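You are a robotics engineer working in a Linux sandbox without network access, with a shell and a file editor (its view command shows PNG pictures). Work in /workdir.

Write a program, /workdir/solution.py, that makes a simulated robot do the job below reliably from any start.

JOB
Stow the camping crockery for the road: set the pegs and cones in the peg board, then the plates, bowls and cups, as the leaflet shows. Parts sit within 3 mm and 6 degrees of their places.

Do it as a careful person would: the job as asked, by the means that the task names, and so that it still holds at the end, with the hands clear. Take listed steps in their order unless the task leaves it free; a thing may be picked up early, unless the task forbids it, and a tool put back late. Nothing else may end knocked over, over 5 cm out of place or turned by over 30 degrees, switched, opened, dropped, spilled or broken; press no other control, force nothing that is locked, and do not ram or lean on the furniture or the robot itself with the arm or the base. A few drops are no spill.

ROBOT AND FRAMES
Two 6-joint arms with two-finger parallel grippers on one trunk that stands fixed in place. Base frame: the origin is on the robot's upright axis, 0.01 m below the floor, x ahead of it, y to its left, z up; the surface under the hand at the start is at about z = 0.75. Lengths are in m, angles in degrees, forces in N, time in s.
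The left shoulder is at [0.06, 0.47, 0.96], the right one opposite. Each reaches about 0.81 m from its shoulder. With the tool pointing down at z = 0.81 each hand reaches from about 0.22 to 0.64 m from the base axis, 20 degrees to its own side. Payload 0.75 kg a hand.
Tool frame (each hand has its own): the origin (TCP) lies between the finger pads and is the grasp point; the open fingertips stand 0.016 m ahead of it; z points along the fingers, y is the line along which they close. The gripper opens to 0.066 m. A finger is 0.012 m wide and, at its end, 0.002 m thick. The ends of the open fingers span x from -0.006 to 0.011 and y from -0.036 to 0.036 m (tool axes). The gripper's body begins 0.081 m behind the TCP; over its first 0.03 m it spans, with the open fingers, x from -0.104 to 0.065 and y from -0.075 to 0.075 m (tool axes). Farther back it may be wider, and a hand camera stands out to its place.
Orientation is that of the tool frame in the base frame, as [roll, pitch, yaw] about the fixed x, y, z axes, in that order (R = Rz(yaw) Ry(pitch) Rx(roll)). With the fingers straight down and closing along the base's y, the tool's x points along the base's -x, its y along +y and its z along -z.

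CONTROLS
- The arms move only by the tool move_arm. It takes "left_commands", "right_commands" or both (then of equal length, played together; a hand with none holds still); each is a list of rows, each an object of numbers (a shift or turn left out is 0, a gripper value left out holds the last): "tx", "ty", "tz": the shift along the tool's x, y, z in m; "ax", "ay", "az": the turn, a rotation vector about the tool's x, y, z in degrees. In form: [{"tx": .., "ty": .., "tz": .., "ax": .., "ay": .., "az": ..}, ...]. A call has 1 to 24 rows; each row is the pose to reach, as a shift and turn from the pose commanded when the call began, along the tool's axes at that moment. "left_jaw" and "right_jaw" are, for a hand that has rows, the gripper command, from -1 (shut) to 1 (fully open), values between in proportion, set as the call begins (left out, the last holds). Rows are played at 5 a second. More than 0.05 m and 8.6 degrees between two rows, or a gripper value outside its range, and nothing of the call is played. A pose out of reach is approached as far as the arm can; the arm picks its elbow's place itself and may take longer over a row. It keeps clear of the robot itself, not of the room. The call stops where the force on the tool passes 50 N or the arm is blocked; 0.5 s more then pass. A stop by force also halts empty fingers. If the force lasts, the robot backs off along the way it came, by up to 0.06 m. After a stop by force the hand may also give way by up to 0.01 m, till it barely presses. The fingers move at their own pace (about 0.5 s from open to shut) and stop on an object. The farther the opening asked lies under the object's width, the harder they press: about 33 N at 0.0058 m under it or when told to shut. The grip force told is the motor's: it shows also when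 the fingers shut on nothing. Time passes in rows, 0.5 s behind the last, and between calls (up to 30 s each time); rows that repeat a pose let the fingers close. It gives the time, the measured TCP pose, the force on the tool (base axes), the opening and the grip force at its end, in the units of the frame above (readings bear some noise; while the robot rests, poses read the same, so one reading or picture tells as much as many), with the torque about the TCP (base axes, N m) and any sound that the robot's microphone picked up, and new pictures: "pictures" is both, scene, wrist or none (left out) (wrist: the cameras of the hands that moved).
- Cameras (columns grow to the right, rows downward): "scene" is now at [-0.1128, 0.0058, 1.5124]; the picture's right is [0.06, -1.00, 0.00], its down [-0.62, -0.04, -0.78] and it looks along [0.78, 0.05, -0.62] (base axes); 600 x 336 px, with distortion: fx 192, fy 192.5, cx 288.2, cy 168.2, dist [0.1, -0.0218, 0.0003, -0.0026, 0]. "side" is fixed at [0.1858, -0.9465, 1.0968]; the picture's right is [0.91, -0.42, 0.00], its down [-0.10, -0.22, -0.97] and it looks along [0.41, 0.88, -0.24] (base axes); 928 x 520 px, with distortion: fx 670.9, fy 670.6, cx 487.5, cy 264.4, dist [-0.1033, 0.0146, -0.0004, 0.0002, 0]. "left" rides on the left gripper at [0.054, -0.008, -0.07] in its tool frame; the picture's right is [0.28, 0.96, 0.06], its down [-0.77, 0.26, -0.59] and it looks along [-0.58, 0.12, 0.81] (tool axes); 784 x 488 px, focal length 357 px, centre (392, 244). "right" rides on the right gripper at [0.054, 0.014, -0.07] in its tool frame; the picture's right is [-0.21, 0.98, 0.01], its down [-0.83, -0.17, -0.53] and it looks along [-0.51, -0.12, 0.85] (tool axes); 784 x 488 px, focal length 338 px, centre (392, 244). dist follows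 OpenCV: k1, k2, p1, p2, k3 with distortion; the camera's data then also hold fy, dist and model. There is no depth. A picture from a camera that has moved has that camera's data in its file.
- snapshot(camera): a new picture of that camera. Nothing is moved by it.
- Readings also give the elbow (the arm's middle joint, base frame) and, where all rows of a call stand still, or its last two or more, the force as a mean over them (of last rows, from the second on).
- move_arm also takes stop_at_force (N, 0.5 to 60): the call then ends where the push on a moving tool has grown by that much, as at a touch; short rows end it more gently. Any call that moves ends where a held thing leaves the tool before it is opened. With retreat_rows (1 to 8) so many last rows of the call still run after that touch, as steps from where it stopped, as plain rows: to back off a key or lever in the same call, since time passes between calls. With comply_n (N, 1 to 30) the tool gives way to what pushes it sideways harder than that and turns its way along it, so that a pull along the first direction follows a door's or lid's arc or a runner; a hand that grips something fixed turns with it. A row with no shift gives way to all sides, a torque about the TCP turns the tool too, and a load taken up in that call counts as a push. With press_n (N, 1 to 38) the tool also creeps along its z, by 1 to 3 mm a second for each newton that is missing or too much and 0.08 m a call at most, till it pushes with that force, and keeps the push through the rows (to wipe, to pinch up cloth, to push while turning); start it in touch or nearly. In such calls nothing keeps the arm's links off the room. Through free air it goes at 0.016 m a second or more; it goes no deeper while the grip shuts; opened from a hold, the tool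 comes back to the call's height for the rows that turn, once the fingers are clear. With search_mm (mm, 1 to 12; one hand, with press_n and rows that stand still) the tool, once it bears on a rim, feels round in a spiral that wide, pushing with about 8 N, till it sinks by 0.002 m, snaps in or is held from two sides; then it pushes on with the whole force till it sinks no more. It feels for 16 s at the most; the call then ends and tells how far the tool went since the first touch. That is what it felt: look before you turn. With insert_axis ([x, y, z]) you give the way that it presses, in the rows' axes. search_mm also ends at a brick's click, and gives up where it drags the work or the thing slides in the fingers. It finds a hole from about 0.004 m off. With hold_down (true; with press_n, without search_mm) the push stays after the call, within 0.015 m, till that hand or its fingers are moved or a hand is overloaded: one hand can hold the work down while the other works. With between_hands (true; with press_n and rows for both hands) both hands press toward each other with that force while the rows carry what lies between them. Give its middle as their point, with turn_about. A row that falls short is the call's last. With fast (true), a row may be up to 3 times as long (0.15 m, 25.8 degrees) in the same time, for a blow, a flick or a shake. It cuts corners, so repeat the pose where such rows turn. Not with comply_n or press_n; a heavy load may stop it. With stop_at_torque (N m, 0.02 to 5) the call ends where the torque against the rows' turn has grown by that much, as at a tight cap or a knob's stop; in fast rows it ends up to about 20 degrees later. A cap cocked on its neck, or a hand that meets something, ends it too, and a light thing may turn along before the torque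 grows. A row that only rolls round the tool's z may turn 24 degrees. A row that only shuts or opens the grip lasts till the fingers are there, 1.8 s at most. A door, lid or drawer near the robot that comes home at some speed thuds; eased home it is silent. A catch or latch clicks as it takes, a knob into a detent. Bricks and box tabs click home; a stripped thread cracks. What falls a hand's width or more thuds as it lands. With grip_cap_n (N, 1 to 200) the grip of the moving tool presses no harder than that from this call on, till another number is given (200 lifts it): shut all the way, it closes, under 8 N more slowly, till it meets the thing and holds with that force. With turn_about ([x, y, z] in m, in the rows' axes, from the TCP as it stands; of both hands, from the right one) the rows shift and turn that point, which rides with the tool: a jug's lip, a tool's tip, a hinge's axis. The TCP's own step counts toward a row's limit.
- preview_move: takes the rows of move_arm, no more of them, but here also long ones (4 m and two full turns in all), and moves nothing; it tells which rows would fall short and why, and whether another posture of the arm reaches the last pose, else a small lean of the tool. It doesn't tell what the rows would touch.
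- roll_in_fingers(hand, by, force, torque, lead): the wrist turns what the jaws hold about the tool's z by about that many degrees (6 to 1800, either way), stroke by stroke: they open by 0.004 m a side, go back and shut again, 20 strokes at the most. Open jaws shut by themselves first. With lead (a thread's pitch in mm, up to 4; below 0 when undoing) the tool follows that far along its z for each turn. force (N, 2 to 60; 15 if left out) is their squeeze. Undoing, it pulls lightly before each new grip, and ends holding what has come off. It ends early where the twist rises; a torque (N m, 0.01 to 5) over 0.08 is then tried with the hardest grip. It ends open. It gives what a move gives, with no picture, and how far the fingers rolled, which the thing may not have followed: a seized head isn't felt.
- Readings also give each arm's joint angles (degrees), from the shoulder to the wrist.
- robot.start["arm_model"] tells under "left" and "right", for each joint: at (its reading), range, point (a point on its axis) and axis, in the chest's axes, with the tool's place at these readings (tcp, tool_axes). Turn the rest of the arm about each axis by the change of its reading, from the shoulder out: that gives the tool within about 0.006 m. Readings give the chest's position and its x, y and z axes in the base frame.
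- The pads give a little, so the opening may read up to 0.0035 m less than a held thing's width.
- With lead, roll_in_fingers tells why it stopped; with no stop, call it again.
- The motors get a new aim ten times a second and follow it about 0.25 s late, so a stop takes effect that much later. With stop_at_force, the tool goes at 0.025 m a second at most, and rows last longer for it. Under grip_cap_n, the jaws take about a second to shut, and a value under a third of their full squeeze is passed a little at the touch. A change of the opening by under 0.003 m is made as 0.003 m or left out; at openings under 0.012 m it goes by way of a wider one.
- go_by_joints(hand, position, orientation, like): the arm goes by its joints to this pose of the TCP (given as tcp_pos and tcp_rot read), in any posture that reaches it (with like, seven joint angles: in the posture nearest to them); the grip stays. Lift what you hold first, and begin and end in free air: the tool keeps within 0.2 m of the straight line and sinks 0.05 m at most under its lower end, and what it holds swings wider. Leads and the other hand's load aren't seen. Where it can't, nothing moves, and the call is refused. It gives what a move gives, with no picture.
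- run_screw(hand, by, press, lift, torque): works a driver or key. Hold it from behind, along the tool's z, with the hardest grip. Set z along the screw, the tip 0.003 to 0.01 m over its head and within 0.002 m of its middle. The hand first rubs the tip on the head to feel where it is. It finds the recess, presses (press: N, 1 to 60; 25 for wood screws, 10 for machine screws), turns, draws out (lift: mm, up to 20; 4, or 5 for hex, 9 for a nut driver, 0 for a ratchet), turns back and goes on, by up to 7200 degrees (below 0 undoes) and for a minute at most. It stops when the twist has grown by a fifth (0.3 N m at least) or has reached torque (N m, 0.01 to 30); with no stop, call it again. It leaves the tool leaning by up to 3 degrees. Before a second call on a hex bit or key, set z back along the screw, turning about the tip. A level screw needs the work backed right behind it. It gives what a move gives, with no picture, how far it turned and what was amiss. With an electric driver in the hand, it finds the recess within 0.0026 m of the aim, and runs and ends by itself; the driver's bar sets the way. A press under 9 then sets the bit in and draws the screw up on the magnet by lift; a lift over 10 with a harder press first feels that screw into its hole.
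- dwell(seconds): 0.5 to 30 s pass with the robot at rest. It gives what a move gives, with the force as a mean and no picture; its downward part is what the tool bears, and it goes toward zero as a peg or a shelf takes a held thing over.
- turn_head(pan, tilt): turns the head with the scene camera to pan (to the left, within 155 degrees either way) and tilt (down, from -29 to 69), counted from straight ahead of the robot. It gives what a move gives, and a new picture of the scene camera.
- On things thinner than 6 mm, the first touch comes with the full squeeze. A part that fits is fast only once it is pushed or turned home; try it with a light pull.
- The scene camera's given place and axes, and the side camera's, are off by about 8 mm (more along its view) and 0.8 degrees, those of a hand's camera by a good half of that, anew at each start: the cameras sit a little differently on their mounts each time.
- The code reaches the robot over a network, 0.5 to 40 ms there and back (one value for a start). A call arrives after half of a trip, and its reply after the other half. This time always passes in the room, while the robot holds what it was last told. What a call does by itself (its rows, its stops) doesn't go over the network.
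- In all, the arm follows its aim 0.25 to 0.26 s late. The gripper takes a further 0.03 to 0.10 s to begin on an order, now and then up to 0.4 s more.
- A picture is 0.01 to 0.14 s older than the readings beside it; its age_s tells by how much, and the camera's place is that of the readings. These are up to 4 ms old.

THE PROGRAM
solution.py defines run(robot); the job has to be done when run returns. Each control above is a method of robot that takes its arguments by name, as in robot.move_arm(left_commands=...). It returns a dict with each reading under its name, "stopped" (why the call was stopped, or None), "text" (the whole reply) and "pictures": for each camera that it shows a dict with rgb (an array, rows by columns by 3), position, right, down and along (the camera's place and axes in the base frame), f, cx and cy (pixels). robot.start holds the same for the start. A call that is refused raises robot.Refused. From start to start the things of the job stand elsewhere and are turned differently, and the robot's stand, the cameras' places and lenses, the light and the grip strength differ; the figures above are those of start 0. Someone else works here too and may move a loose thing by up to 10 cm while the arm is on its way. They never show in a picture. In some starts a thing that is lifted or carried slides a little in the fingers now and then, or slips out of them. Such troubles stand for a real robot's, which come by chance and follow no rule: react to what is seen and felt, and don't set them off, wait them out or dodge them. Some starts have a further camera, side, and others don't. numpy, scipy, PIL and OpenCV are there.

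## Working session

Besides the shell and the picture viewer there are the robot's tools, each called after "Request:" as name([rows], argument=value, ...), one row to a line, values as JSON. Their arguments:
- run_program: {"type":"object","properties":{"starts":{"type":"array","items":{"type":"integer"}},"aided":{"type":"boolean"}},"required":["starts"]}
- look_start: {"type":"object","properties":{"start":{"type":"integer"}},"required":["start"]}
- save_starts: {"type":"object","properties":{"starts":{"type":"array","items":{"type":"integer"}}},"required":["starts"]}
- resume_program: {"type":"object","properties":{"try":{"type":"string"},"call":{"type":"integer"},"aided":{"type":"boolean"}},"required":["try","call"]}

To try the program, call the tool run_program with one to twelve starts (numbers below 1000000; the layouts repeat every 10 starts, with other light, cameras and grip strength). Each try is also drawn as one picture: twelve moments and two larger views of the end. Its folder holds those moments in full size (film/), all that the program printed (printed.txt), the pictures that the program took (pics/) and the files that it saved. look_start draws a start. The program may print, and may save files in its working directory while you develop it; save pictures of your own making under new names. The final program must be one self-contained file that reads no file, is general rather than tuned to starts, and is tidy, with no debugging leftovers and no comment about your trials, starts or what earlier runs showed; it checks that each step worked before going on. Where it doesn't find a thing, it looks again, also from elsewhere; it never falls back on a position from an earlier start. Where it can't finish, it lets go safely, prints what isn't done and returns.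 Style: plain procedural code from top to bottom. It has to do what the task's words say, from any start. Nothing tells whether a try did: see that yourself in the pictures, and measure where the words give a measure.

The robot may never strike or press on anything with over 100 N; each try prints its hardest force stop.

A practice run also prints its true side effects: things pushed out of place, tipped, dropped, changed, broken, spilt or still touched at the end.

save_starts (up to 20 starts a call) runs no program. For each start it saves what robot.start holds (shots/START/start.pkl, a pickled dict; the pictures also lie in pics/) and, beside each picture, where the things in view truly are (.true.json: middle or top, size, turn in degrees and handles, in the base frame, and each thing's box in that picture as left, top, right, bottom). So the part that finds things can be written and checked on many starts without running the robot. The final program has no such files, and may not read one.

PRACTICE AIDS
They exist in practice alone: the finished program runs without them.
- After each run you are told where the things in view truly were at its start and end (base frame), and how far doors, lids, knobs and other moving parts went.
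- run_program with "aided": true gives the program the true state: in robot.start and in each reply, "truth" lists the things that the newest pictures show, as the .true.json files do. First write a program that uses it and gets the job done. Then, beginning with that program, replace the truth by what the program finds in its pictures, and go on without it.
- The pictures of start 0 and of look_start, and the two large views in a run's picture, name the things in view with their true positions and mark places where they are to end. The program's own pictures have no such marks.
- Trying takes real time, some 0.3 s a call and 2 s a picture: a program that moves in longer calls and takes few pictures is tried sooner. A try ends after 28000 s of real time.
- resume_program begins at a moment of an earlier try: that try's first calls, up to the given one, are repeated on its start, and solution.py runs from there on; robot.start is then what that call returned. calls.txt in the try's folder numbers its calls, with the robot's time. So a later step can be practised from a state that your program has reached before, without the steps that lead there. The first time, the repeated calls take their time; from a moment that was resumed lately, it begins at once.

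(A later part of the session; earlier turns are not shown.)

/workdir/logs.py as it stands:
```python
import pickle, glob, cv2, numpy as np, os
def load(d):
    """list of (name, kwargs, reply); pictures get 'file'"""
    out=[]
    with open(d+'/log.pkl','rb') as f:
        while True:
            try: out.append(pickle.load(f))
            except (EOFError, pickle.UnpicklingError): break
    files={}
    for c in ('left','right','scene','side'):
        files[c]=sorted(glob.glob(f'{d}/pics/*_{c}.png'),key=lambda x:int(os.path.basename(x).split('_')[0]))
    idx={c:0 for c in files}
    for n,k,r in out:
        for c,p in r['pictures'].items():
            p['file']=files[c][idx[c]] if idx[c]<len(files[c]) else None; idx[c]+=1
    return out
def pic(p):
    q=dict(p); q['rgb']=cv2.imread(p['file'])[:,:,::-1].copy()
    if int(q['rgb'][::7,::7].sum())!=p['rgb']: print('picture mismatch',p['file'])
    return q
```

```bash
cd /workdir && cat src/e_plan.py src/f_survey.py
```

```text
# ---------------------------------------------------------------- keeping clear

def box_points(low, high, counts):
    return np.stack(np.meshgrid(*map(np.linspace, low, high, counts)), -1).reshape(-1, 3)


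def hand_points(arm, gap):
    """Points over the fingers, the gripper's body and its camera, in the tool frame."""
    finger = np.concatenate([np.linspace(part[:4], part[4:], 6) for part in (FINGER_END, FINGER_ROOT[[0, 1, 2, 3, 4, 6, 5, 7]])])
    finger = np.concatenate([finger, (finger[:, ::2] + finger[:, 1::2]) / 2], 1).reshape(-1, 3)
    camera = arm.given_mount[:3, 3] + box_points([-0.006, -0.011, -0.02], [0.018, 0.011, 0.003], (3, 3, 3))
    return np.r_[finger_points(finger, gap, 1), finger_points(finger, gap, -1), camera,
                 box_points([-0.025, -0.075, -0.1], [0.028, 0.075, -0.078], (4, 9, 2)),
                 box_points([-0.035, -0.035, -0.23], [0.035, 0.035, -0.11], (3, 3, 5)),
                 box_points([-0.106, -0.023, -0.142], [-0.05, 0.023, -0.095], (4, 3, 3))]


def distance_to(shape, pose, points):
    """How far the points lie outside a turned shape."""
    local = transform(inv(pose), points)
    section = np.stack([norm(local[..., :2], axis=-1), local[..., 2]], -1)
    corners = np.r_[[[0, 0]], shape, [[0, shape[-1, 1]]]]
    sides = np.diff(corners, axis=0)
    offsets = section[..., None, :] - corners[:-1]
    depth = (offsets * unit(sides[:, ::-1] * [1, -1])).sum(-1).max(-1)
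    along = np.clip((offsets * sides).sum(-1) / (sides ** 2).sum(-1), 0, 1)
    return np.where(depth < 0, depth, norm(offsets - along[..., None] * sides, axis=-1).min(-1))


def partner(w, arm):
    return w.arms[arm is w.arms[0]]


def swept_points(arm, poses, gap, load=np.zeros((0, 3))):
    points = np.r_[hand_points(arm, gap), load]
    return np.concatenate([transform(pose, points) for pose in poses])


def gap_between(points, others):
    return cKDTree(others).query(points, distance_upper_bound=0.06)[0].min()


def gap_to_parts(w, points, spared=()):
    low, least = points[points[:, 2] < w.board[2, 3] + 0.13], 0.03
    for thing in w.things:
        if thing.pose is not None and not thing.holder and all(thing is not each for each in spared):
            shape = profile(w, thing)
            near = low[norm(low - middle(w, thing), axis=1) < norm(shape.max(0) * [1, 0.5]) + least]
            if len(near):
                least = min(least, distance_to(shape, thing.pose, near).min())
    return least


def posture(arm, pose):
    """The joints for a pose, and how awkward they are: 0 at ease, infinite out of reach."""
    wrist = wrist_offset(arm, pose)
    if not 0.19 < norm(wrist[:2]) <= norm(wrist) < REACH:
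        return None, np.inf
    azimuth, rise, bend = np.arctan2(wrist[1], wrist[0]), np.arcsin(wrist[2] / norm(wrist)), np.arccos(norm(wrist) / 0.606)
    turn = (tool_pose(wrist, azimuth, np.pi / 2 + rise - bend)[:3, :3].T @ pose[:3, :3])
    twist = np.arctan(turn[1, 2] * turn[0, 2] / (turn[0, 2] ** 2 + 1e-3 * (abs(turn[1, 2]) < 0.03) + 1e-9))
    turn = rotation(-UP * twist) @ turn
    joints = np.array([azimuth, 78.7 * DEG - rise - bend, 11.3 * DEG + 2 * bend, twist,
                       np.arctan2(turn[0, 2], turn[2, 2]), np.arctan2(turn[1, 0], turn[1, 1])])
    joints = joints * [-arm.side, 1, 1, -arm.side, 1, -arm.side] - arm.offsets
    if (np.abs(joints - arm.limits.mean(1)) > np.diff(arm.limits)[:, 0] / 2 - 4 * DEG).any() or abs(twist) > 75 * DEG:
        return None, np.inf
    strain = max(0, norm(wrist) - 0.555) / 0.03, max(0, 0.27 - norm(wrist)) / 0.08, twist / (45 * DEG), joints[5] / (250 * DEG)
    return joints, np.square(strain).sum()


def crowding(w, arm, poses, gap, spared=()):
    """0 where the hand keeps well clear of the parts and the table at these poses, 7 where it touches."""
    points = swept_points(arm, poses, gap)
    fingertips = np.tile(hand_points(arm, gap)[:, 2] > -0.02, len(poses))
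    room = min(gap_to_parts(w, points, spared), (points[:, 2] + 0.011 * fingertips - level_under(w, points)).min())
    return (max(0, 0.013 - room) / 0.005) ** 2


def cheapest(options, further_cost):
    """The (cost, option) pair that costs least once the further cost is added."""
    best = np.inf, None
    for cost, option in sorted(options, key=first_of):
        if cost < best[0]:
            best = min(best, (cost + further_cost(option), option), key=first_of)
    return best


def load_points(w, arm):
    if not arm.held:
        return np.zeros((0, 3))
    shape = profile(w, arm.held)
    underside = [[HOLE_RADIUS, -PIN * w.scale]] if arm.held.kind in PINNED else np.outer([0.3, 0.65], shape[0])
    return surface(np.r_[underside, np.linspace(shape[0], shape[-1], 4)], arm.grip, 24)


def travel(w, arm, goal):
    """Go to the goal by the joints, on the lowest way that keeps clear; the other hand makes room if it must."""
    other, seed = partner(w, arm), posture(arm, goal)[0]
    if seed is None:
        raise Trouble('a place is out of reach')
    final, load = joints_for(arm, goal, seed), load_points(w, arm)
    for level in w.board[2, 3] + np.arange(0.05, 0.27, 0.015):
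        ends = [shifted(pose, UP * max(0, level - pose[2, 3])) for pose in (arm.pose, goal)]
        first, last = (joints_for(arm, within_reach(arm, end), near) for end, near in zip(ends, (arm.joints, final)))
        count = int(norm(pose_error(*ends) / np.repeat([0.03, 0.11], 3))) + 2
        points = swept_points(arm, [true_pose(arm, joints) for joints in np.linspace(first, last, 3 * count)], arm.gap, load)
        if gap_to_parts(w, points) > 0.014 and points[:, 2].min() > w.board[2, 3] + 0.016:
            break
    if gap_between(points, swept_points(other, [other.pose], other.gap)) < 0.03:
        back = other.pose[:3, 3] - 0.12 * heading(bearing(other, other.pose[:3, 3])) + 0.02 * UP
        if norm(wrist_offset(other, other.pose)) < 0.25:
            raise Trouble('the other hand is in the way')
        move(w, other, frame(back, other.pose[:3, :3]))
        return travel(w, arm, goal)
    across = [first + (last - first) * (1 - np.cos(angle)) / 2 for angle in np.linspace(0, np.pi, count + 1)[1:]]
    follow(w, arm, line_path(arm, arm.joints, ends[0]) + across + line_path(arm, last, goal))


def park(w, arm):
    travel(w, arm, tool_pose([0.32, 0.47 * arm.side, 1.03], 0, 0))


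def look_at(w, arm, point, distance=0.27, tilt=22, turn=0, avoid=None):
    """Aim the hand's camera at a point, from where nothing stands between them and clear of the points to avoid."""
    def hindrance(pose):
        sight = np.linspace(point, (pose @ arm.mount)[:3, 3], 50)
        gaps = [distance_to(profile(w, thing), thing.pose, sight) for thing in w.things if thing.pose is not None and not thing.holder]
        near = gap_between(swept_points(arm, [pose], OPENING), avoid) < 0.045
        return sum(3 * (gap.min() < 0.012 < gap[0]) for gap in gaps) + 50 * near + crowding(w, arm, [pose], OPENING)

    other, options = partner(w, arm), []
    avoid = swept_points(other, [other.pose], OPENING) if avoid is None else avoid
    for swing, lean, far in product(range(-60, 61, 12), range(-20, 50, 8), distance + np.array([0, 0.04, 0.09, 0.16])):
        pose = tool_pose(point, bearing(arm, point) + swing * DEG, lean * DEG)
        pose = shifted(pose, point - transform(pose @ arm.mount, far * unit(np.array([0, -0.2, 1]))))
        if pose[2, 3] > w.board[2, 3] + 0.1:
            options.append((((swing - turn) / 30) ** 2 + ((lean - tilt) / 20) ** 2 + (far - distance) / 0.06 + posture(arm, pose)[1], pose))
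    cost, pose = cheapest(options, hindrance)
    if cost > 50:
        print('cannot look')  #DEV
        return False
    if arm.gap < 0.06 and not arm.held:
        set_jaw(w, arm, OPENING, 1)
    if norm(pose_error(pose, arm.pose) * [1, 1, 1, 0.2, 0.2, 0.2]) > 0.015:
        travel(w, arm, pose)
    return True


# ---------------------------------------------------------------- the leaflet and the first look

def plan_in_panel(view, corners):
    """Read a four-cornered drawing as the board from above: how sure the reading is, and each colour's hole."""
    board = np.float32([[-175, 120], [175, 120], [175, -126], [-175, -126]])
    to_picture = cv2.getPerspectiveTransform(board, corners.astype(np.float32))
    angles = np.arange(24) * np.pi / 12

    def ring(radius):
        points = (np.array(HOLES)[:, None] - [2.5, 1.5]) * PITCH / MM + radius * np.c_[np.cos(angles), np.sin(angles)]
        return np.log(sample(view.rgb, cv2.perspectiveTransform(points, to_picture)) + 12)

    wood = np.median(ring(37)[:6].reshape(-1, 3), axis=0)
    marks = {'teal': (55, [-1, 1, 0], 0.25), 'orange': (38, [1, -1, 0], 0.17), 'blue': (14, [-1, 0, 0], 0.4),
             'red': (14, [1, -1, 0], 0.33), 'yellow': (14, [1, 1, 0], 0.3)}
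    plan, sureness, free = {}, 1, np.ones(len(HOLES))
    for colour, (radius, channels, least) in marks.items():
        shares = ((ring(radius) - wood) @ channels > least).mean(1) * free
        plan[colour] = HOLES[shares.argmax()]
        sureness = min(sureness, shares.max() - np.sort(shares)[-2] * (radius < 20))
        free *= norm(np.subtract(HOLES, plan[colour]), axis=1) * PITCH / MM > 1.5 * radius
    return sureness, plan


def plans_in_view(view):
    soft = cv2.GaussianBlur(view.rgb, (0, 0), 0.8)[:, :, 1:].mean(2)
    drawn = soft < 0.72 * cv2.dilate(cv2.erode(soft, np.ones((3, 3))), np.ones((41, 41)))
    plans = []
    for contour in cv2.findContours(cv2.morphologyEx(drawn.astype(np.uint8), cv2.MORPH_OPEN, np.ones((3, 3))), cv2.RETR_LIST, cv2.CHAIN_APPROX_SIMPLE)[0]:
        hull = cv2.convexHull(contour)
        corners = cv2.approxPolyDP(hull, 0.025 * cv2.arcLength(hull, True), True)[:, 0]
        if len(corners) == 4 and 1200 < cv2.contourArea(hull) < 60000:
            rays = np.c_[(corners - view.centre) / view.f, np.ones(4)] @ view.pose[:3, :3].T
            spread = rays[:, 1:] / rays[:, :1] - np.mean(rays[:, 1:] / rays[:, :1], axis=0)
            plans.append(plan_in_panel(view, corners[np.argsort(np.arctan2(spread[:, 1], spread[:, 0]) % (2 * np.pi))]))
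    return plans


# Camera stations for the survey: x and outward y from the board's middle, z, azimuth inward, tilt, roll.
STATIONS = [(-0.16, 0.13, 1.05, 10, 0, 0), (-0.20, 0.14, 0.98, 30, 22, 0), (-0.10, 0.06, 0.90, 40, 25, 0),
            (-0.17, 0.02, 0.95, 5, 15, 0), (-0.03, 0.20, 0.98, 65, 10, 20), (-0.13, 0.27, 1.04, 15, -10, 0),
            (-0.12, 0.11, 1.00, 20, 5, -60), (0.0, 0.24, 1.04, 15, 5, 0)]


def survey(w, arm):
    """Look at the board and at this arm's side of the table from several stations, calibrating on the way."""
    views = []
    for x, y, z, azimuth, tilt, roll in STATIONS:
        position = [w.board[0, 3] + x, w.board[1, 3] + arm.side * y, z]
        move(w, arm, within_reach(arm, tool_pose(position, -arm.side * azimuth * DEG, tilt * DEG, arm.side * roll * DEG), 0.58))
        views.append(snapshot(w, arm))
        sight_board(w, arm, views[-1])
    if len(arm.sightings) < 3:
        raise Trouble('the peg board was not found')
    for _ in range(2):
        arm.finger_edges = find_finger_edges(arm, views)
        calibrate(w)
    return views


def find_parts(w, arm, views):
    """Give the parts that have no place yet the places at which the views show such parts standing."""
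    for kind, colour, count in KIT:
        missing = [thing for thing in w.things if thing.colour == colour and thing.pose is None]
        if not missing:
            continue
        height = w.board[2, 3] - BOARD_THICKNESS * w.scale * (kind not in PINNED)
        near, far = sorted([w.board[1, 3], 0.54 * arm.side])
        poses = spread_poses([0.2, near], [0.68 if kind in PINNED else 0.86, far], 2.7 * MM, height)
        for score, pose in best_poses(poses, likeness(w, missing[0], views, poses), count + 3, 0.025):
            pose, share = fit_part(w, missing[0], views, pose, STANDING * 4 * MM, (4, 3, 2))
            if score > 0.2: print('  cand', colour, six(pose[:3, 3]), '%.2f %.2f' % (score, share))  #DEV
            taken = any(norm(thing.pose[:2, 3] - pose[:2, 3]) < 0.02 for thing in w.things if thing.pose is not None)
            if score > 0.2 and share > 0.72 and not taken:
                missing.pop().pose = pose
            if not missing:
                break


def first_look(w):
    """Calibrate, find the parts and their holders, and read the leaflet."""
    views = []
    park(w, w.arms[1])
    for arm in w.arms:
        views += survey(w, arm)
        park(w, arm)
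    for arm in w.arms:
        find_parts(w, arm, [anchor(w, view) for view in views if view.arm is arm])
    for kind in PINNED:
        places = [thing.pose[:2, 3] for thing in w.things if thing.kind == kind and thing.pose is not None]
        if places:
            centre, size, angle = cv2.minAreaRect(np.float32(places))
            w.holders.append((frame([*centre, 0], rotation(UP * angle * DEG)), np.array(size) / 2 + 0.024 * w.scale))
    plans = [plan for view in views for sureness, plan in plans_in_view(view) if sureness > 0.7]
    if not plans:
        raise Trouble('the leaflet could not be read')
    return max(plans, key=plans.count)


def make_world(robot):
    w = Record(robot=robot, arms=[make_arm(robot.start, name) for name in ('left', 'right')], scale=1.0, holders=[],
               board=frame([0.51, -0.01, TABLE_Z + BOARD_THICKNESS]))
    w.calibration = np.r_[w.board[:3, 3], 0, 1, np.zeros(2 * len(CALIBRATION_DOUBT))]
    w.things = [Record(kind=kind, colour=colour, pose=None, holder=None, place=None) for kind, colour, count in KIT for _ in range(count)]
    return w
```

```bash
cd /workdir && cat src/g_handle.py src/h_job.py src/t4.py src/devlog.py build.sh resume.sh summ.sh part.sh
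```

```text
# ---------------------------------------------------------------- choosing grips

PAD = np.array([0.0035, 0, 0.006])
TIP = np.array([0.0035, 0, 0.0163])
JAW_OPENING = {'peg': 0.028, 'cone': OPENING, 'plate': 0.018, 'bowl': 0.02, 'cup': OPENING}
SQUEEZE = {'peg': 200, 'cone': 200, 'plate': 200, 'bowl': 200, 'cup': 16}
BACK_OFF = frame([0, 0, -0.045])


def nested(w, pose):
    """Whether a dish at this pose sits in one that is stowed."""
    return any(other.place and other.kind in DISHES and norm(pose[:3, 3] - other.place.pose[:3, 3] - 0.014 * UP) < 0.011 for other in w.things)


def grips(w, thing, source, target):
    """Ways to hold a part: a cost, and the tool's pose in the part's frame before and after the fingers shut."""
    shape = profile(w, thing)
    if thing.kind in DISHES:
        wall = unit(shape[1] - shape[0])
        depth = 0.01 + NESTING[thing.kind] if nested(w, source) else 0.0105 if nested(w, target) else 0.015
        radius, height = shape[1] - (depth + PAD[2] - TIP[2]) * wall - [1.8 * MM * (1 - nested(w, source)), 0]
        on_rim = {(extra, roll): tool_pose([-radius, 0, height], 0, np.arctan2(*wall) + extra * DEG, roll * DEG) @ frame(-PAD)
                  for extra in (-8, 0, 8, 16, 24) for roll in (-90, 90)}
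        return [((extra / 14) ** 2, pose, on_rim[0, roll]) for (extra, roll), pose in on_rim.items()]
    height = {'peg': 0.047 * w.scale, 'cone': 0.016, 'cup': shape[-1, 1] - 0.015}[thing.kind]
    across = {tilt: tool_pose(UP * height, 0, tilt * DEG) @ frame(-PAD) for tilt in range(-66, 73, 6)}
    return [(((tilt - 15) / 45) ** 2, pose, pose) for tilt, pose in across.items()]


def best_side(w, arm, thing, pose, grip):
    """From which side of the part, standing or lying at this pose, the hand best holds it: (cost, tool pose)."""
    axis, options = pose[:3, 2], []
    upright = abs(axis[2]) > 0.9 or thing.kind in DISHES
    level = unit(np.cross(axis, heading(bearing(arm, pose[:3, 3])) if upright else UP))
    facing = frame(pose[:3, 3], np.c_[np.cross(level, axis), level, axis])
    for turn in range(-126, 127, 7) if upright else (0, 180):
        tool = facing @ frame(axes=rotation(UP * turn * DEG)) @ grip
        options.append((posture(arm, tool)[1] if tool[2, 2] < -0.25 else np.inf, tool))
    stack = [each for each in w.things if each is thing or each.pose is not None and norm(each.pose[:2, 3] - pose[:2, 3]) < 0.01]
    return cheapest(options, lambda tool: posture(arm, tool @ BACK_OFF)[1] / 4 + crowding(
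        w, arm, [between(tool, tool @ BACK_OFF, part) for part in (0, 0.3, 0.6, 1)], JAW_OPENING[thing.kind], stack))


def plan_carry(w, thing, source, target):
    """The best way to take a part from one pose to another in one grip: its cost, the arm and the tool's two poses."""
    best = Record(cost=12, arm=None)
    for arm, (cost, loose, shut) in product(w.arms, sorted(grips(w, thing, source, target), key=first_of)):
        if max(norm((pose[:3, 3] - arm.shoulder)[:2]) for pose in (source, target)) < 0.86 and cost < best.cost:
            put_cost, put = best_side(w, arm, thing, target, shut)
            if cost + put_cost < best.cost:
                take_cost, take = best_side(w, arm, thing, source, loose)
                if cost + put_cost + take_cost < best.cost:
                    best = Record(cost=cost + put_cost + take_cost, arm=arm, thing=thing, target=target,
                                  take=take, held=take @ inv(loose) @ shut, put=put)
    return best


def plan_step(w, things, target):
    """The next carry that brings one of the parts to the target, or to a spare hole from which another grip does."""
    direct = min((plan_carry(w, thing, thing.pose, target) for thing in things), key=lambda carry: carry.cost)
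    best = direct.cost if direct.arm else np.inf, direct
    for spare in hole_places(w.board, w.scale, [(2, 0), (3, 0), (1, 0), (4, 0)]) if things[0].kind in PINNED else []:
        if best[0] > 5 and gap_to_parts(w, spare[None] + 0.01 * UP) > 0.029:
            onward = plan_carry(w, things[0], frame(spare), target)
            for thing in things if onward.arm else []:
                carry = plan_carry(w, thing, thing.pose, frame(spare))
                if carry.arm:
                    best = min(best, (2.5 + max(carry.cost, onward.cost), carry), key=first_of)
    if not best[1].arm:
        raise Trouble('no grip takes it to its place')
    return best[1]


# ---------------------------------------------------------------- taking and putting

LOOSE = np.array([3 * MM] * 3 + [4 * DEG] * 3)
IN_FINGERS = np.array([4 * MM, MM, 4 * MM, 3 * DEG, 8 * DEG, 3 * DEG])


def offset_from(pose, target):
    """How far a part lies beside its target and above it, and by what angle it leans."""
    return norm(pose[:2, 3] - target[:2, 3]), pose[2, 3] - target[2, 3], norm(turn_onto(pose[:3, 2], target[:3, 2]))


def settle(w, arm, goal, point, tolerance):
    """Correct the tool's pose until a point that rides with it stands within tolerance over its goal."""
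    for _ in range(4):
        miss = transform(arm.pose, point) - transform(goal, point)
        print('   settle', six(miss))  #DEV
        if norm(miss * [1, 1, 0.4]) < tolerance:
            return
        move(w, arm, goal, pace=0.008)


def take(w, carry):
    """Pick the part up, after checking that it still is where it was seen."""
    arm, thing = carry.arm, carry.thing
    set_jaw(w, arm, JAW_OPENING[thing.kind], 1, grip_cap_n=SQUEEZE[thing.kind])
    travel(w, arm, carry.take @ BACK_OFF)
    views = [snapshot(w, arm)]
    starts = [shifted(thing.pose, MM * np.array([x, y, 0])) for x, y in product((0, -5, 5), repeat=2)]
    pose, share = best_fit(w, thing, views, starts, LOOSE * [0.6, 0.6, 0.6, 0.1, 0.1, 0.1])
    print('  before grip', LOG.n, six(pose_error(pose, thing.pose)), '%.2f %.2f' % (share, likeness(w, thing, views, pose[None])[0])); mark(w, views[0], thing, pose)  #DEV
    if share < 0.65:
        lose(thing)
        raise Trouble('it is not where it was')
    shift = pose[:3, 3] - thing.pose[:3, 3]
    thing.pose, goal = shifted(thing.pose, shift), shifted(carry.take, shift)
    move(w, arm, goal, pace=0.015)
    settle(w, arm, goal, PAD, 1.5 * MM)
    grip = inv(carry.held) @ carry.take @ inv(arm.pose) @ thing.pose
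    set_jaw(w, arm, 0, 5)
    print('  shut', LOG.n, six([arm.gap]), arm.squeeze, six(pose_error(arm.pose, goal)))  #DEV
    grip[1, 3] = (inv(shifted(carry.held, shift)) @ thing.pose)[1, 3]
    if thing.kind not in DISHES and arm.gap < profile(w, thing)[0, 0]:
        lose(thing)
        raise Trouble('the fingers shut on nothing')
    arm.held, arm.grip, thing.holder = thing, grip, arm


def see_held(w, arm):
    """Measure with both cameras how the part lies in the fingers."""
    thing, views = arm.held, [anchor(w, snapshot(w, each)) for each in w.arms]
    pad = transform(arm.pose, PAD)
    starts = [shifted(turn_about(pad, arm.pose[:3, 1] * turn * DEG) @ thing.pose, UP * rise * MM)
              for turn, rise in product((0, -9, 9, -20, 20, -32, 32), (0, -6, 6, -12))]
    pose, share = best_fit(w, thing, views, starts, IN_FINGERS, axes=arm.pose[:3, :3].T, pivot=pad)
    print('  held', LOG.n, six(as_six(frame(-PAD) @ inv(arm.pose) @ pose @ inv(arm.grip) @ frame(PAD))), '%.2f %.2f' % (share, likeness(w, thing, views, pose[None])[0]), *[v.fix for v in views], six([arm.gap])); [mark(w, v, thing, pose) for v in views]  #DEV
    thing.pose, arm.grip = pose, inv(arm.pose) @ pose


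def tool_over(arm, near, target, height):
    """The tool's pose, turned least from near, that holds the part upright at a height over the target."""
    tool = frame(axes=rotation(turn_onto((near @ arm.grip)[:3, 2], target[:3, 2]))) @ near
    return shifted(tool, target[:3, 3] + UP * height - (tool @ arm.grip)[:3, 3])


# Heights over its place at which a part arrives, is lined up, and is checked on its way down.
DESCENTS = {'peg': (30, 17, 11, 5, -2), 'cone': (30, 17, 11, 5, -2), 'plate': (90, 54, 35, 18, 8, 3, 0),
            'bowl': (90, 34, 18, 8, 3, 0), 'cup': (60, 15, 3, -1)}


def lower(w, arm, carry, lowest):
    """Let the part down into its place, aiming anew at each step, till it is there or something holds it up."""
    thing, target = carry.thing, carry.target
    heights = np.unique(np.maximum(MM * w.scale * np.array(DESCENTS[thing.kind][1:]), lowest))[::-1]
    height = offset_from(thing.pose, target)[1]
    if thing.kind in PINNED and height > 6 * MM:
        height = heights[0]
    heights = heights[min(np.sum(heights > height + MM), len(heights) - 2):]
    lead = transform(arm.grip, -UP * PIN * w.scale) if thing.kind in PINNED else middle(w, thing, arm.grip)
    settle(w, arm, tool_over(arm, carry.put, target, heights[0]), lead, 0.9 * MM)
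    for height in heights[1:]:
        for _ in range(3):
            move(w, arm, tool_over(arm, carry.put, target, height), pace=0.003, free=False)
            print('   down', six([height]), six(transform(arm.pose, lead) - target[:3, 3])[:2], six(offset_from(thing.pose, target)[1:2]), arm.force)  #DEV
            if offset_from(thing.pose, target)[1] < max(height, 0) + 2 * MM:
                break
        else:
            return


def put(w, carry):
    """Set the held part down at the target, watched by the other hand."""
    arm, thing, target, lowest = carry.arm, carry.thing, carry.target, -np.inf
    if norm(thing.pose[:3, 3] - target[:3, 3]) > 0.008:
        move(w, arm, shifted(arm.pose, 0.025 * UP), pace=0.005, free=False)
        travel(w, arm, within_reach(arm, tool_over(arm, carry.put, target, MM * DESCENTS[thing.kind][0]), REACH - MM))
    way = [arm.pose, between(arm.pose, carry.put, 0.5), carry.put, carry.put @ BACK_OFF]
    look_at(w, partner(w, arm), target[:3, 3] + 0.03 * UP, avoid=swept_points(arm, way, OPENING, load_points(w, arm)))
    into_dish = nested(w, target) and not nested(w, thing.pose)
    for tolerance in MM * np.array([0.7, 0.7, 0.9, 1.1, 1.3, 1.6, 2, 4]):
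        see_held(w, arm)
        if into_dish:
            rim = w.board[2, 3] + profile(w, thing)[-1, 1]
            lowest = rim + 1.5 * MM - target[2, 3] - transform(inv(arm.grip), TIP)[2]
        beside, above, _ = offset_from(thing.pose, target)
        print('  at', six(thing.pose[:3, 3] - target[:3, 3]), 'lean %.1f' % (_ / DEG), six([lowest]))  #DEV
        if above < 4 * MM if thing.kind in PINNED else beside < tolerance and above < max(lowest, 0) + 2.5 * MM:
            return
        lower(w, arm, carry, lowest)
    raise Trouble('it does not go into its place')


def let_go(w, arm):
    """Open the fingers, draw back, and see where the part has come to rest."""
    thing = arm.held
    arm.held = thing.holder = None
    set_jaw(w, arm, 0.012 + arm.gap * (arm.gap > 0.005) if thing.kind in DISHES else JAW_OPENING[thing.kind], 3)
    move(w, arm, arm.pose @ BACK_OFF, pace=0.012)
    if thing.kind not in PINNED:
        look_at(w, arm, middle(w, thing), 0.23)
    views = [anchor(w, snapshot(w, each)) for each in w.arms]
    starts = [shifted(frame(thing.pose[:3, 3]), MM * np.array([x, y, z])) for x, y, z in product((0, -3, 3), (0, -3, 3), (-1, -5))]
    thing.pose, share = best_fit(w, thing, views, starts, LOOSE)
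    print('  put', LOG.n, '%.2f %.2f' % (share, likeness(w, thing, views, thing.pose[None])[0]), *[v.fix for v in views]); [mark(w, v, thing, thing.pose) for v in views]  #DEV
    if share < 0.65:
        lose(thing)
        raise Trouble('it did not stay where it was put')


# ---------------------------------------------------------------- the job

def places_in_order(w, plan):
    """Each part's colour and pose, in the leaflet's order of steps; within a step, far from the nearer arm first."""
    cups = {plan[colour]: colour for colour in ('red', 'yellow', 'blue')}
    steps = [[('white', np.add(plan['teal'], step), 0) for step in ((1, 1), (1, -1), (-1, 1), (-1, -1))],
             [('white', np.add(plan['orange'], step), 0) for step in ((0, 1), (0, -1), (1, 0), (-1, 0))],
             [('grey', hole, 0) for hole in cups],
             [('teal', plan['teal'], lift) for lift in (0, NESTING['plate'])],
             [('orange', plan['orange'], lift) for lift in (0, NESTING['bowl'])],
             [(colour, hole, 0) for hole, colour in cups.items()]]
    places = []
    for step in steps:
        step = [Record(colour=colour, hole=tuple(map(int, hole)), pose=frame(hole_place(w, hole) + UP * lift * w.scale)) for colour, hole, lift in step]
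        shoulder = w.arms[int(np.mean([place.hole[0] for place in step]) > 2.5)].shoulder
        places += sorted(step, key=lambda place: -norm((place.pose[:3, 3] - shoulder)[:2]))
    return places


def find_again(w, thing):
    arm, views = w.arms[int(thing.last[1] < w.board[1, 3])], []
    point = np.r_[thing.last[:2], w.board[2, 3]]
    park(w, partner(w, arm))
    for turn, tilt in ((0, 0), (-40, 25), (40, 25)):
        if look_at(w, arm, point, 0.3, tilt, turn):
            views.append(anchor(w, snapshot(w, arm)))
    poses = spread_poses(point - 0.13, point + 0.13, 2.7 * MM, 0)
    poses[:, 2, 3] = level_under(w, poses[:, :3, 3])
    for score, pose in best_poses(poses, likeness(w, thing, views, poses), 12, 0.025):
        pose, share = fit_part(w, thing, views, pose, STANDING * 4 * MM, (4, 3, 2))
        taken = any(norm(each.pose[:2, 3] - pose[:2, 3]) < 0.02 for each in w.things if each.pose is not None)
        print('  again', LOG.n, six(pose[:3, 3] - thing.last), '%.2f %.2f' % (score, share), taken)  #DEV
        if score > 0.2 and share > 0.72 and not taken:
            thing.pose = pose
            return
    raise SystemError('not found')


def sits_well(thing, place):
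    beside, above, lean = offset_from(thing.pose, place.pose)
    return np.hypot(beside, above / 1.5) < 1.9 * MM and lean < 4 * DEG


def fill(w, place):
    for thing in w.things:
        if thing.pose is None:
            find_again(w, thing)
    things = [thing for thing in w.things if thing.colour == place.colour and not thing.place]
    things = [thing for thing in things if offset_from(thing.pose, place.pose)[0] < 0.02] or things
    t0 = _tm.process_time()  #DEV
    carry = plan_step(w, things, place.pose)
    print('CARRY', LOG.n, place.colour, place.hole, carry.arm.name, 'direct' if carry.target is place.pose else 'relay', 'cost %.1f' % carry.cost, 'from', six(carry.thing.pose[:3, 3]), 'tilt %.0f' % (np.arccos(-carry.take[2, 2]) / DEG), 'cpu %.1f' % (_tm.process_time() - t0))  #DEV
    take(w, carry)
    put(w, carry)
    let_go(w, carry.arm)
    print('  REST', place.colour, six(carry.thing.pose[:3, 3] - carry.target[:3, 3]), 'lean %.1f' % (offset_from(carry.thing.pose, carry.target)[2] / DEG))  #DEV
    if sits_well(carry.thing, place):
        carry.thing.place = place


def free_hands(w):
    for arm in w.arms:
        if arm.held:
            raise SystemError('still held')
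        if arm.pose[2, 3] < w.board[2, 3] + 0.12:
            move(w, arm, arm.pose @ BACK_OFF, shifted(arm.pose @ BACK_OFF, UP * 0.06), pace=0.015)


def stow(w):
    for place in w.places:
        for _ in range(5):
            if any(thing.place is place for thing in w.things):
                break
            checkpoint(w, place.colour)  #DEV
            try:
                fill(w, place)
            except Trouble as trouble:
                print('TROUBLE', LOG.n, trouble)
                free_hands(w)


def run(robot):
    if 'STATE' in globals():
        w = restored(robot)
    else:
        w = make_world(robot)
        plan = first_look(w)
        print(plan, [t.colour for t in w.things if t.pose is None])
        print('board', w.calibration[:5] * [1000, 1000, 1000, 1 / DEG, 100], 'cost', w.fit.cost, len(w.fit.fun))
        w.places = places_in_order(w, plan)
    stow(w)
    for arm in w.arms: park(w, arm)


# ---- development wrapper (not part of the final program)
import pickle as _pk, time as _tm
_run = run
class _Log:
    def __init__(s, robot):
        s.r = robot; s.Refused = robot.Refused; s.start = robot.start; s.f = open('log.pkl', 'wb'); s.n = globals().get('FIRST', 0)
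        s.save('start', {}, robot.start)
    def save(s, name, k, r):
        d = dict(r); d['pictures'] = {c: {a: (b if a != 'rgb' else int(b[::7, ::7].sum())) for a, b in p.items()} for c, p in r.get('pictures', {}).items()}
        _pk.dump((name, k, d), s.f); s.f.flush()
    def __getattr__(s, name):
        def call(**k):
            try:
                r = getattr(s.r, name)(**k)
            except s.Refused as e:
                _pk.dump((name, k, {'refused': str(e), 'pictures': {}}), s.f); s.n += 1; print('REFUSED', e); raise
            s.n += 1; s.save(name, k, r); return r
        return call
def checkpoint(w, note=''):
    import copy, zlib
    class P(_pk.Pickler):
        def persistent_id(s, o):
            return 1 if o is w.robot or isinstance(o, np.ndarray) and o.size > 5000 else None
    with open('state_%d.pkl' % LOG.n, 'wb') as f: P(f).dump(w)
    print('CHECKPOINT', LOG.n, note)
def restored(robot):
    import base64, io, zlib
    class U(_pk.Unpickler):
        def persistent_load(s, i): return None
    w = U(io.BytesIO(zlib.decompress(base64.b64decode(STATE)))).load(); w.robot = robot
    return w
def mark(w, view, thing, pose, name=''):
    im = cv2.resize(view.rgb.astype(np.uint8)[:, :, ::-1], None, fx=2, fy=2, interpolation=cv2.INTER_CUBIC)
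    if pose is not None:
        p, px, n = outline(w, thing, view, pose[None], 60)
        for q, m in zip(px[0], n[0]):
            if norm(m) > .5 and abs(q).max() < 3000: cv2.circle(im, tuple(int(round(c)) for c in q * 2 + .5), 1, (255, 0, 255), -1)
    cv2.imwrite('m%04d_%s%s.jpg' % (LOG.n, view.arm.name[0], name), im[::-1, ::-1])
def six(v): return np.round(np.asarray(v) / [MM, MM, MM, DEG, DEG, DEG][:len(v)], 1)
def run(robot):
    global LOG
    t = _tm.time(); c = _tm.process_time()
    LOG = _Log(robot)
    import contextlib, traceback
    with open('out.txt', 'w', buffering=1) as f, contextlib.redirect_stdout(f):
        np.set_printoptions(suppress=True, precision=2, linewidth=200)
        try: _run(LOG)
        except Exception: print(traceback.format_exc())
    print(''.join(open('out.txt').readlines()[-1:])[-200:], end='')
    print('real time', round(_tm.time() - t), 'cpu', round(_tm.process_time() - c))
#!/bin/bash
# development build: parts + given main + logging wrapper
cd /workdir; cat src/[a-h]_*.py "$@" src/devlog.py > solution.py; python3 -m py_compile solution.py
#!/bin/bash
# usage: resume.sh rundir call main.py
cd /workdir; ./build.sh $3
python3 - <<PY
import base64,zlib
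open('solution.py','a').write("FIRST = $2\nSTATE = %r\n"%base64.b64encode(zlib.compress(open('$1/state_$2.pkl','rb').read())).decode())
PY
#!/bin/bash
# usage: summ.sh 013 : troubles and rests of crockery
for d in runs/$1_start*; do echo "=== $d"; grep -e TROUBLE -e STOP -e SOUND -e 'Error' -e 'Trouble:' -e again -e cannot -e 'REST [^wg]' -e REFUSED -e 'no match' $d/out.txt | grep -v raise | sed 's/  */ /g' | cut -c1-${2:-200}; done
#!/bin/bash
# usage: part.sh 013_start1 from to : lines between the checkpoints
awk -v a=$2 -v b=${3:-99999} '/^CHECKPOINT/{n=$2} n>=a&&n<b' runs/$1/out.txt | grep -v -e '^CHECKPOINT' -e '^  File' -e '^    [a-z~^]' -e '^     ' -e '^$' | sed 's/  */ /g; s/\[ /[/g' | awk '/^ settle/{s=$0; sub(/ settle /,"",s); printf "s%s", s; next} /^ down/{s=$0; sub(/ down /,"",s); sub(/ \[[^\[]*$/,"",s); printf " d%s", s; next} {printf "\n%s", substr($0,1,150)}'; echo
```

```bash
cd /workdir && cat offline.py dry.py crop.py mont.py; ls runs | tail -20; ls runs/013_start19 | head -50; df -h . | tail -1
```

```text
import glob, numpy as np, cv2, pickle, os, sys, types
import logs
np.set_printoptions(suppress=True, precision=2, linewidth=200)
S=types.ModuleType('S'); sys.modules['S']=S
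exec(compile(''.join(open(f).read() for f in sorted(glob.glob('/workdir/src/[a-h]_*.py'))),'parts','exec'),S.__dict__)
S.LOG=S.Record(n=0); S.six=lambda v: np.round(np.asarray(v) / [S.MM, S.MM, S.MM, S.DEG, S.DEG, S.DEG][:len(v)], 1); S.mark=lambda *a: None
def world(run):
    L=logs.load(run); start=dict(L[0][2])
    w=S.Record(robot=None,arms=[S.make_arm(start,n) for n in ('left','right')],scale=1.0,board=S.frame([0.51,0,S.TABLE_Z+S.BOARD_THICKNESS]),things=[])
    w.calibration=np.r_[w.board[:3,3],0,1,np.zeros(30)]
    return w,L
def shots(w,L,first=0,last=10**9):
    for i,(n,k,r) in enumerate(L):
        if i>last: return
        if 'left_tcp_pos' in r: reply=r
        if i>=max(first,1):
            for arm in w.arms:
                if arm.name in r['pictures']:
                    for a in w.arms: S.read_arm(a,reply)
                    v=S.hand_view(w,arm,logs.pic(r['pictures'][arm.name])); v.n=i
                    yield v
def surveyed(run,count=8):
    w,L=world(run); V={'left':[],'right':[]}
    for v in shots(w,L):
        arm=v.arm; V[arm.name].append(v)
        if len(V[arm.name])<=count: S.sight_board(w,arm,v)
        if len(V[arm.name])==count:
            for _ in range(2):
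                arm.finger_edges=S.find_finger_edges(arm,V[arm.name]); S.calibrate(w)
    for vs in V.values():
        for v in vs: v.pose=S.true_pose(v.arm,v.joints)@v.arm.mount
    return w,L,V
def report(w):
    print('board', w.calibration[:5] * [1000, 1000, 1000, 1 / S.DEG, 100], 'cost', w.fit.cost, len(w.fit.fun))
    for arm, own in zip(w.arms, w.calibration[5:].reshape(2, -1) * S.CALIBRATION_DOUBT):
        print(own[:6] / S.DEG, own[6:9] / S.MM, own[9:12] / S.DEG, own[12:] / S.MM)
if __name__=='__main__':
    for run in sys.argv[1:]:
        w,L,V=surveyed(run); report(w)
def draw(w,v,items,scale=1,color=(255,0,255),im=None):
    if im is None: im=cv2.resize(v.rgb.astype(np.uint8)[:,:,::-1],None,fx=scale,fy=scale,interpolation=cv2.INTER_CUBIC)
    for t,pose in items:
        p,px,n=S.outline(w,t,v,pose[None],70)
        for q,m in zip(px[0],n[0]):
            if np.linalg.norm(m)>.5 and abs(q).max()<3000: cv2.circle(im,tuple(int(round(c)) for c in (q+.5)*scale-.5),1 if scale>1 else 0,color,-1)
    return im
def state(run,n):
    class U(pickle.Unpickler):
        def persistent_load(s,i): return None
    return U(open(f'{run}/state_{n}.pkl','rb')).load(), logs.load(run)
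def show(w,v,items,name):
    cv2.imwrite('v/%s.png'%name,draw(w,v,items,2)[::-1,::-1]); return 'v/%s.png'%name
# plan a whole job on surveyed layouts without the robot
from offline import *
import io, contextlib, time
def layout(run):
    f='v/lay_%s.pkl'%os.path.basename(run)
    if os.path.exists(f): return pickle.load(open(f,'rb'))
    with contextlib.redirect_stdout(io.StringIO()):
        w,L,V=surveyed(run); w.holders=[]
        w.things=[S.Record(kind=k,colour=c,pose=None,holder=None,place=None) for k,c,n in S.KIT for _ in range(n)]
        for arm in w.arms: S.find_parts(w,arm,[S.anchor(w,v) for v in V[arm.name][:8]]); arm.sightings=[]
    pickle.dump(w,open(f,'wb')); return w
def dry(w):
    plan={'teal':(1,2),'orange':(4,2),'blue':(5,0),'red':(3,0),'yellow':(1,0)}
    o=[]; t=time.time()
    for place in S.places_in_order(w,plan):
        for _ in range(3):
            try: c=S.plan_step(w,[t for t in w.things if t.colour==place.colour and not t.place],place.pose)
            except S.Trouble: o.append('FAIL%s%s'%(place.colour,place.hole)); th=[t for t in w.things if t.colour==place.colour and not t.place][0]; th.pose=place.pose; th.place=place; break
            j=S.posture(c.arm,c.put)[0]; e=S.pose_error(S.true_pose(c.arm,j),c.put)
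            assert abs(e[:3]).max()<.015 and abs(e[3:]).max()<.05,e
            c.thing.pose=c.target; o.append('%s%s%s:%.1f/%d'%(place.colour[0],'%d%d'%place.hole if c.target is place.pose else '..',c.arm.name[0].upper(),c.cost,np.degrees(np.arccos(-c.take[2,2]))+.5))
            if c.target is place.pose: c.thing.place=place; break
    print(*o,'%.0fs'%(time.time()-t))
if __name__=='__main__':
    for run in sys.argv[1:]: dry(layout(run))
import sys, cv2, numpy as np, os
# usage: crop.py cols size files...  : crops overlays about their magenta dots
cols,size=int(sys.argv[1]),int(sys.argv[2]); ims=[]
for f in sys.argv[3:]:
    im=cv2.imread(f); a=im.astype(int); d=(np.minimum(a[...,0],a[...,2])-a[...,1]).astype(np.float32); m=d-cv2.medianBlur(d,5)*0-cv2.blur(d,(15,15))>45
    y,x=np.nonzero(m)
    if len(x)>10:
        x0,x1,y0,y1=*np.percentile(x,[3,97]),*np.percentile(y,[3,97]); c=((x0+x1)/2,(y0+y1)/2); h=max(x1-x0,y1-y0)*.65+20
    else: c=(784,488); h=500
    k=size/2/h; im=cv2.warpAffine(im,np.float32([[k,0,size/2-k*c[0]],[0,k,size/2-k*c[1]]]),(size,size),flags=cv2.INTER_AREA)
    cv2.putText(im,os.path.basename(f)[:-4],(5,18),0,0.55,(0,255,255),2); ims.append(im)
while len(ims)%cols: ims.append(ims[0]*0)
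cv2.imwrite('v/a.png',np.vstack([np.hstack(ims[i:i+cols]) for i in range(0,len(ims),cols)]))
import sys, cv2, numpy as np, os
# usage: mont.py out cols scale rot files...
out, cols, sc, rot = sys.argv[1], int(sys.argv[2]), float(sys.argv[3]), int(sys.argv[4])
ims=[]
for f in sys.argv[5:]:
    im=cv2.imread(f)
    if rot: im=im[::-1,::-1].copy()
    im=cv2.resize(im,(int(784*sc),int(488*sc)),interpolation=cv2.INTER_CUBIC if sc>1 else cv2.INTER_AREA)
    cv2.putText(im,os.path.basename(f)[:-4],(5,18),0,0.55,(0,255,255),2)
    ims.append(im)
while len(ims)%cols: ims.append(ims[0]*0)
cv2.imwrite(out,np.vstack([np.hstack(ims[i:i+cols]) for i in range(0,len(ims),cols)]))
008_start7
008_start9
009_start1
009_start2
009_start7
009_start9
010_start2
011_start1
011_start2
011_start7
011_start9
012_start2
013_start1
013_start11
013_start12
013_start17
013_start19
013_start3
013_start7
013_start9
calls.txt
film
film.png
log.pkl
m0039_r.jpg
m0047_l.jpg
m0047_r.jpg
m0054_l.jpg
m0054_r.jpg
m0058_l.jpg
m0058_r.jpg
m0061_l.jpg
m0073_l.jpg
m0073_r.jpg
m0079_l.jpg
m0079_r.jpg
m0083_l.jpg
m0083_r.jpg
m0086_l.jpg
m0094_l.jpg
m0094_r.jpg
m0103_l.jpg
m0103_r.jpg
m0107_l.jpg
m0107_r.jpg
m0110_l.jpg
m0117_l.jpg
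m0117_r.jpg
m0123_l.jpg
m0123_r.jpg
m0127_l.jpg
m0127_r.jpg
m0130_l.jpg
m0138_l.jpg
m0138_r.jpg
m0144_l.jpg
m0144_r.jpg
m0148_l.jpg
m0148_r.jpg
m0152_r.jpg
m0161_l.jpg
m0161_r.jpg
m0169_l.jpg
m0169_r.jpg
m0173_l.jpg
m0173_r.jpg
m0176_l.jpg
m0185_l.jpg
m0185_r.jpg
m0192_l.jpg
/dev/vda        252G  3.0G   79G   4% /
```

View /workdir/start0/pics/000_scene.png

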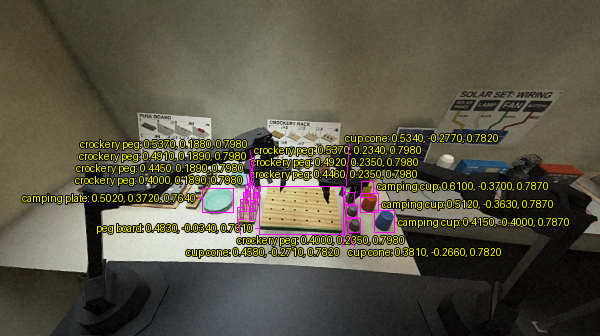

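View /workdir/runs/013_start19/film.png

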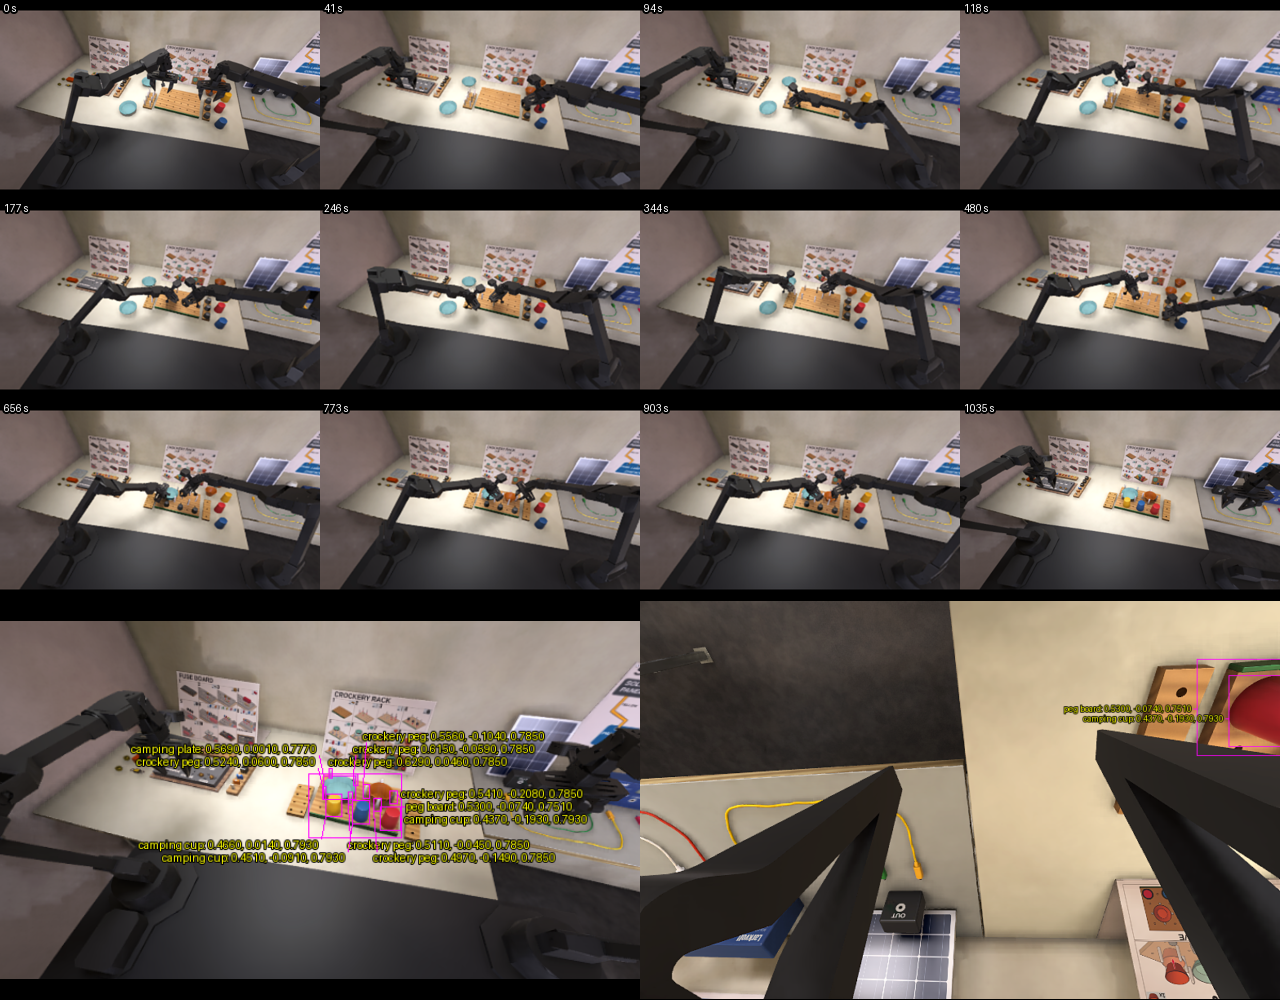

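```bash
cd /workdir && ./summ.sh 013 160
```

```text
=== runs/013_start1
no match left 17
no match left 2
 REST teal [0.3 0.3 0.6] lean 0.0
 REST teal [-6. 4.4 1.3] lean 3.0
TROUBLE 482 it does not go into its place
<run_path>.Trouble: it does not go into its place
SystemError: still held
=== runs/013_start11
no match left 5
no match right 19
no match right 5
TROUBLE 381 it does not go into its place
<run_path>.Trouble: it does not go into its place
SystemError: still held
=== runs/013_start12
no match left 7
 REST teal [0.8 0.1 0.7] lean 0.1
 REST teal [3.3 4.6 1.1] lean 2.9
TROUBLE 458 it does not go into its place
<run_path>.Trouble: it does not go into its place
SystemError: still held
=== runs/013_start17
no match right 4
 REST teal [0.2 0.5 0.7] lean 1.0
 REST teal [-1. 1.4 0. ] lean 1.1
 REST orange [-1.1 0.1 0.8] lean 0.1
 REST orange [-2.6 -1. -0.3] lean 0.1
 REST orange [-0.7 -0.1 -0.8] lean 0.0
TROUBLE 577 it did not stay where it was put
 again 584 [ 72.1 -124.8 13. ] 0.11 0.30 False
 again 584 [ 29.8 -44. 13.2] 0.10 0.32 False
 find_again(w, thing)
 File "solution.py", line 1249, in find_again
SystemError: not found
=== runs/013_start19
no match left 7
no match right 3
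 REST teal [-0.5 -0.4 0.6] lean 0.2
 REST teal [ 4.3 -0.4 -1.1] lean 0.0
 REST teal [-0.4 0.4 -0.6] lean 0.2
 REST orange [-0.7 -2.3 0.8] lean 0.1
 REST orange [-0.5 -1.4 0.8] lean 0.1
 REST orange [-1.2 -3.6 -0.2] lean 0.2
 REST orange [-0.6 -2.6 -0.3] lean 0.1
 REST orange [ 0.3 -1.4 -0.4] lean 0.2
 REST yellow [ 0.6 -0.2 0.4] lean 0.1
 REST blue [-0.5 -0.4 0.4] lean 0.2
 REST red [0. 0.9 0.5] lean 0.1
=== runs/013_start3
no match left 16
no match left 11
no match left 16
no match left 18
no match left 4
no match left 5
no match left 0
<run_path>.Trouble: the peg board was not found
=== runs/013_start7
no match left 4
TROUBLE 390 it is not where it was
STOP 399 stopped in row 6 (left hand): the force on the tool passed its limit at 54 N (the readings are from after the stop); the commanded pose is now the meas
TROUBLE 399 stopped in row 6 (left hand): the force on the tool passed its limit at 54 N (the readings are from after the stop); the commanded pose is now the m
 again 407 [38.3 64. -0.1] 0.61 0.96 False
TROUBLE 490 it does not go into its place
<run_path>.Trouble: it does not go into its place
SystemError: still held
=== runs/013_start9
no match left 22
no match left 10
TROUBLE 364 it does not go into its place
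<run_path>.Trouble: it does not go into its place
SystemError: still held
```

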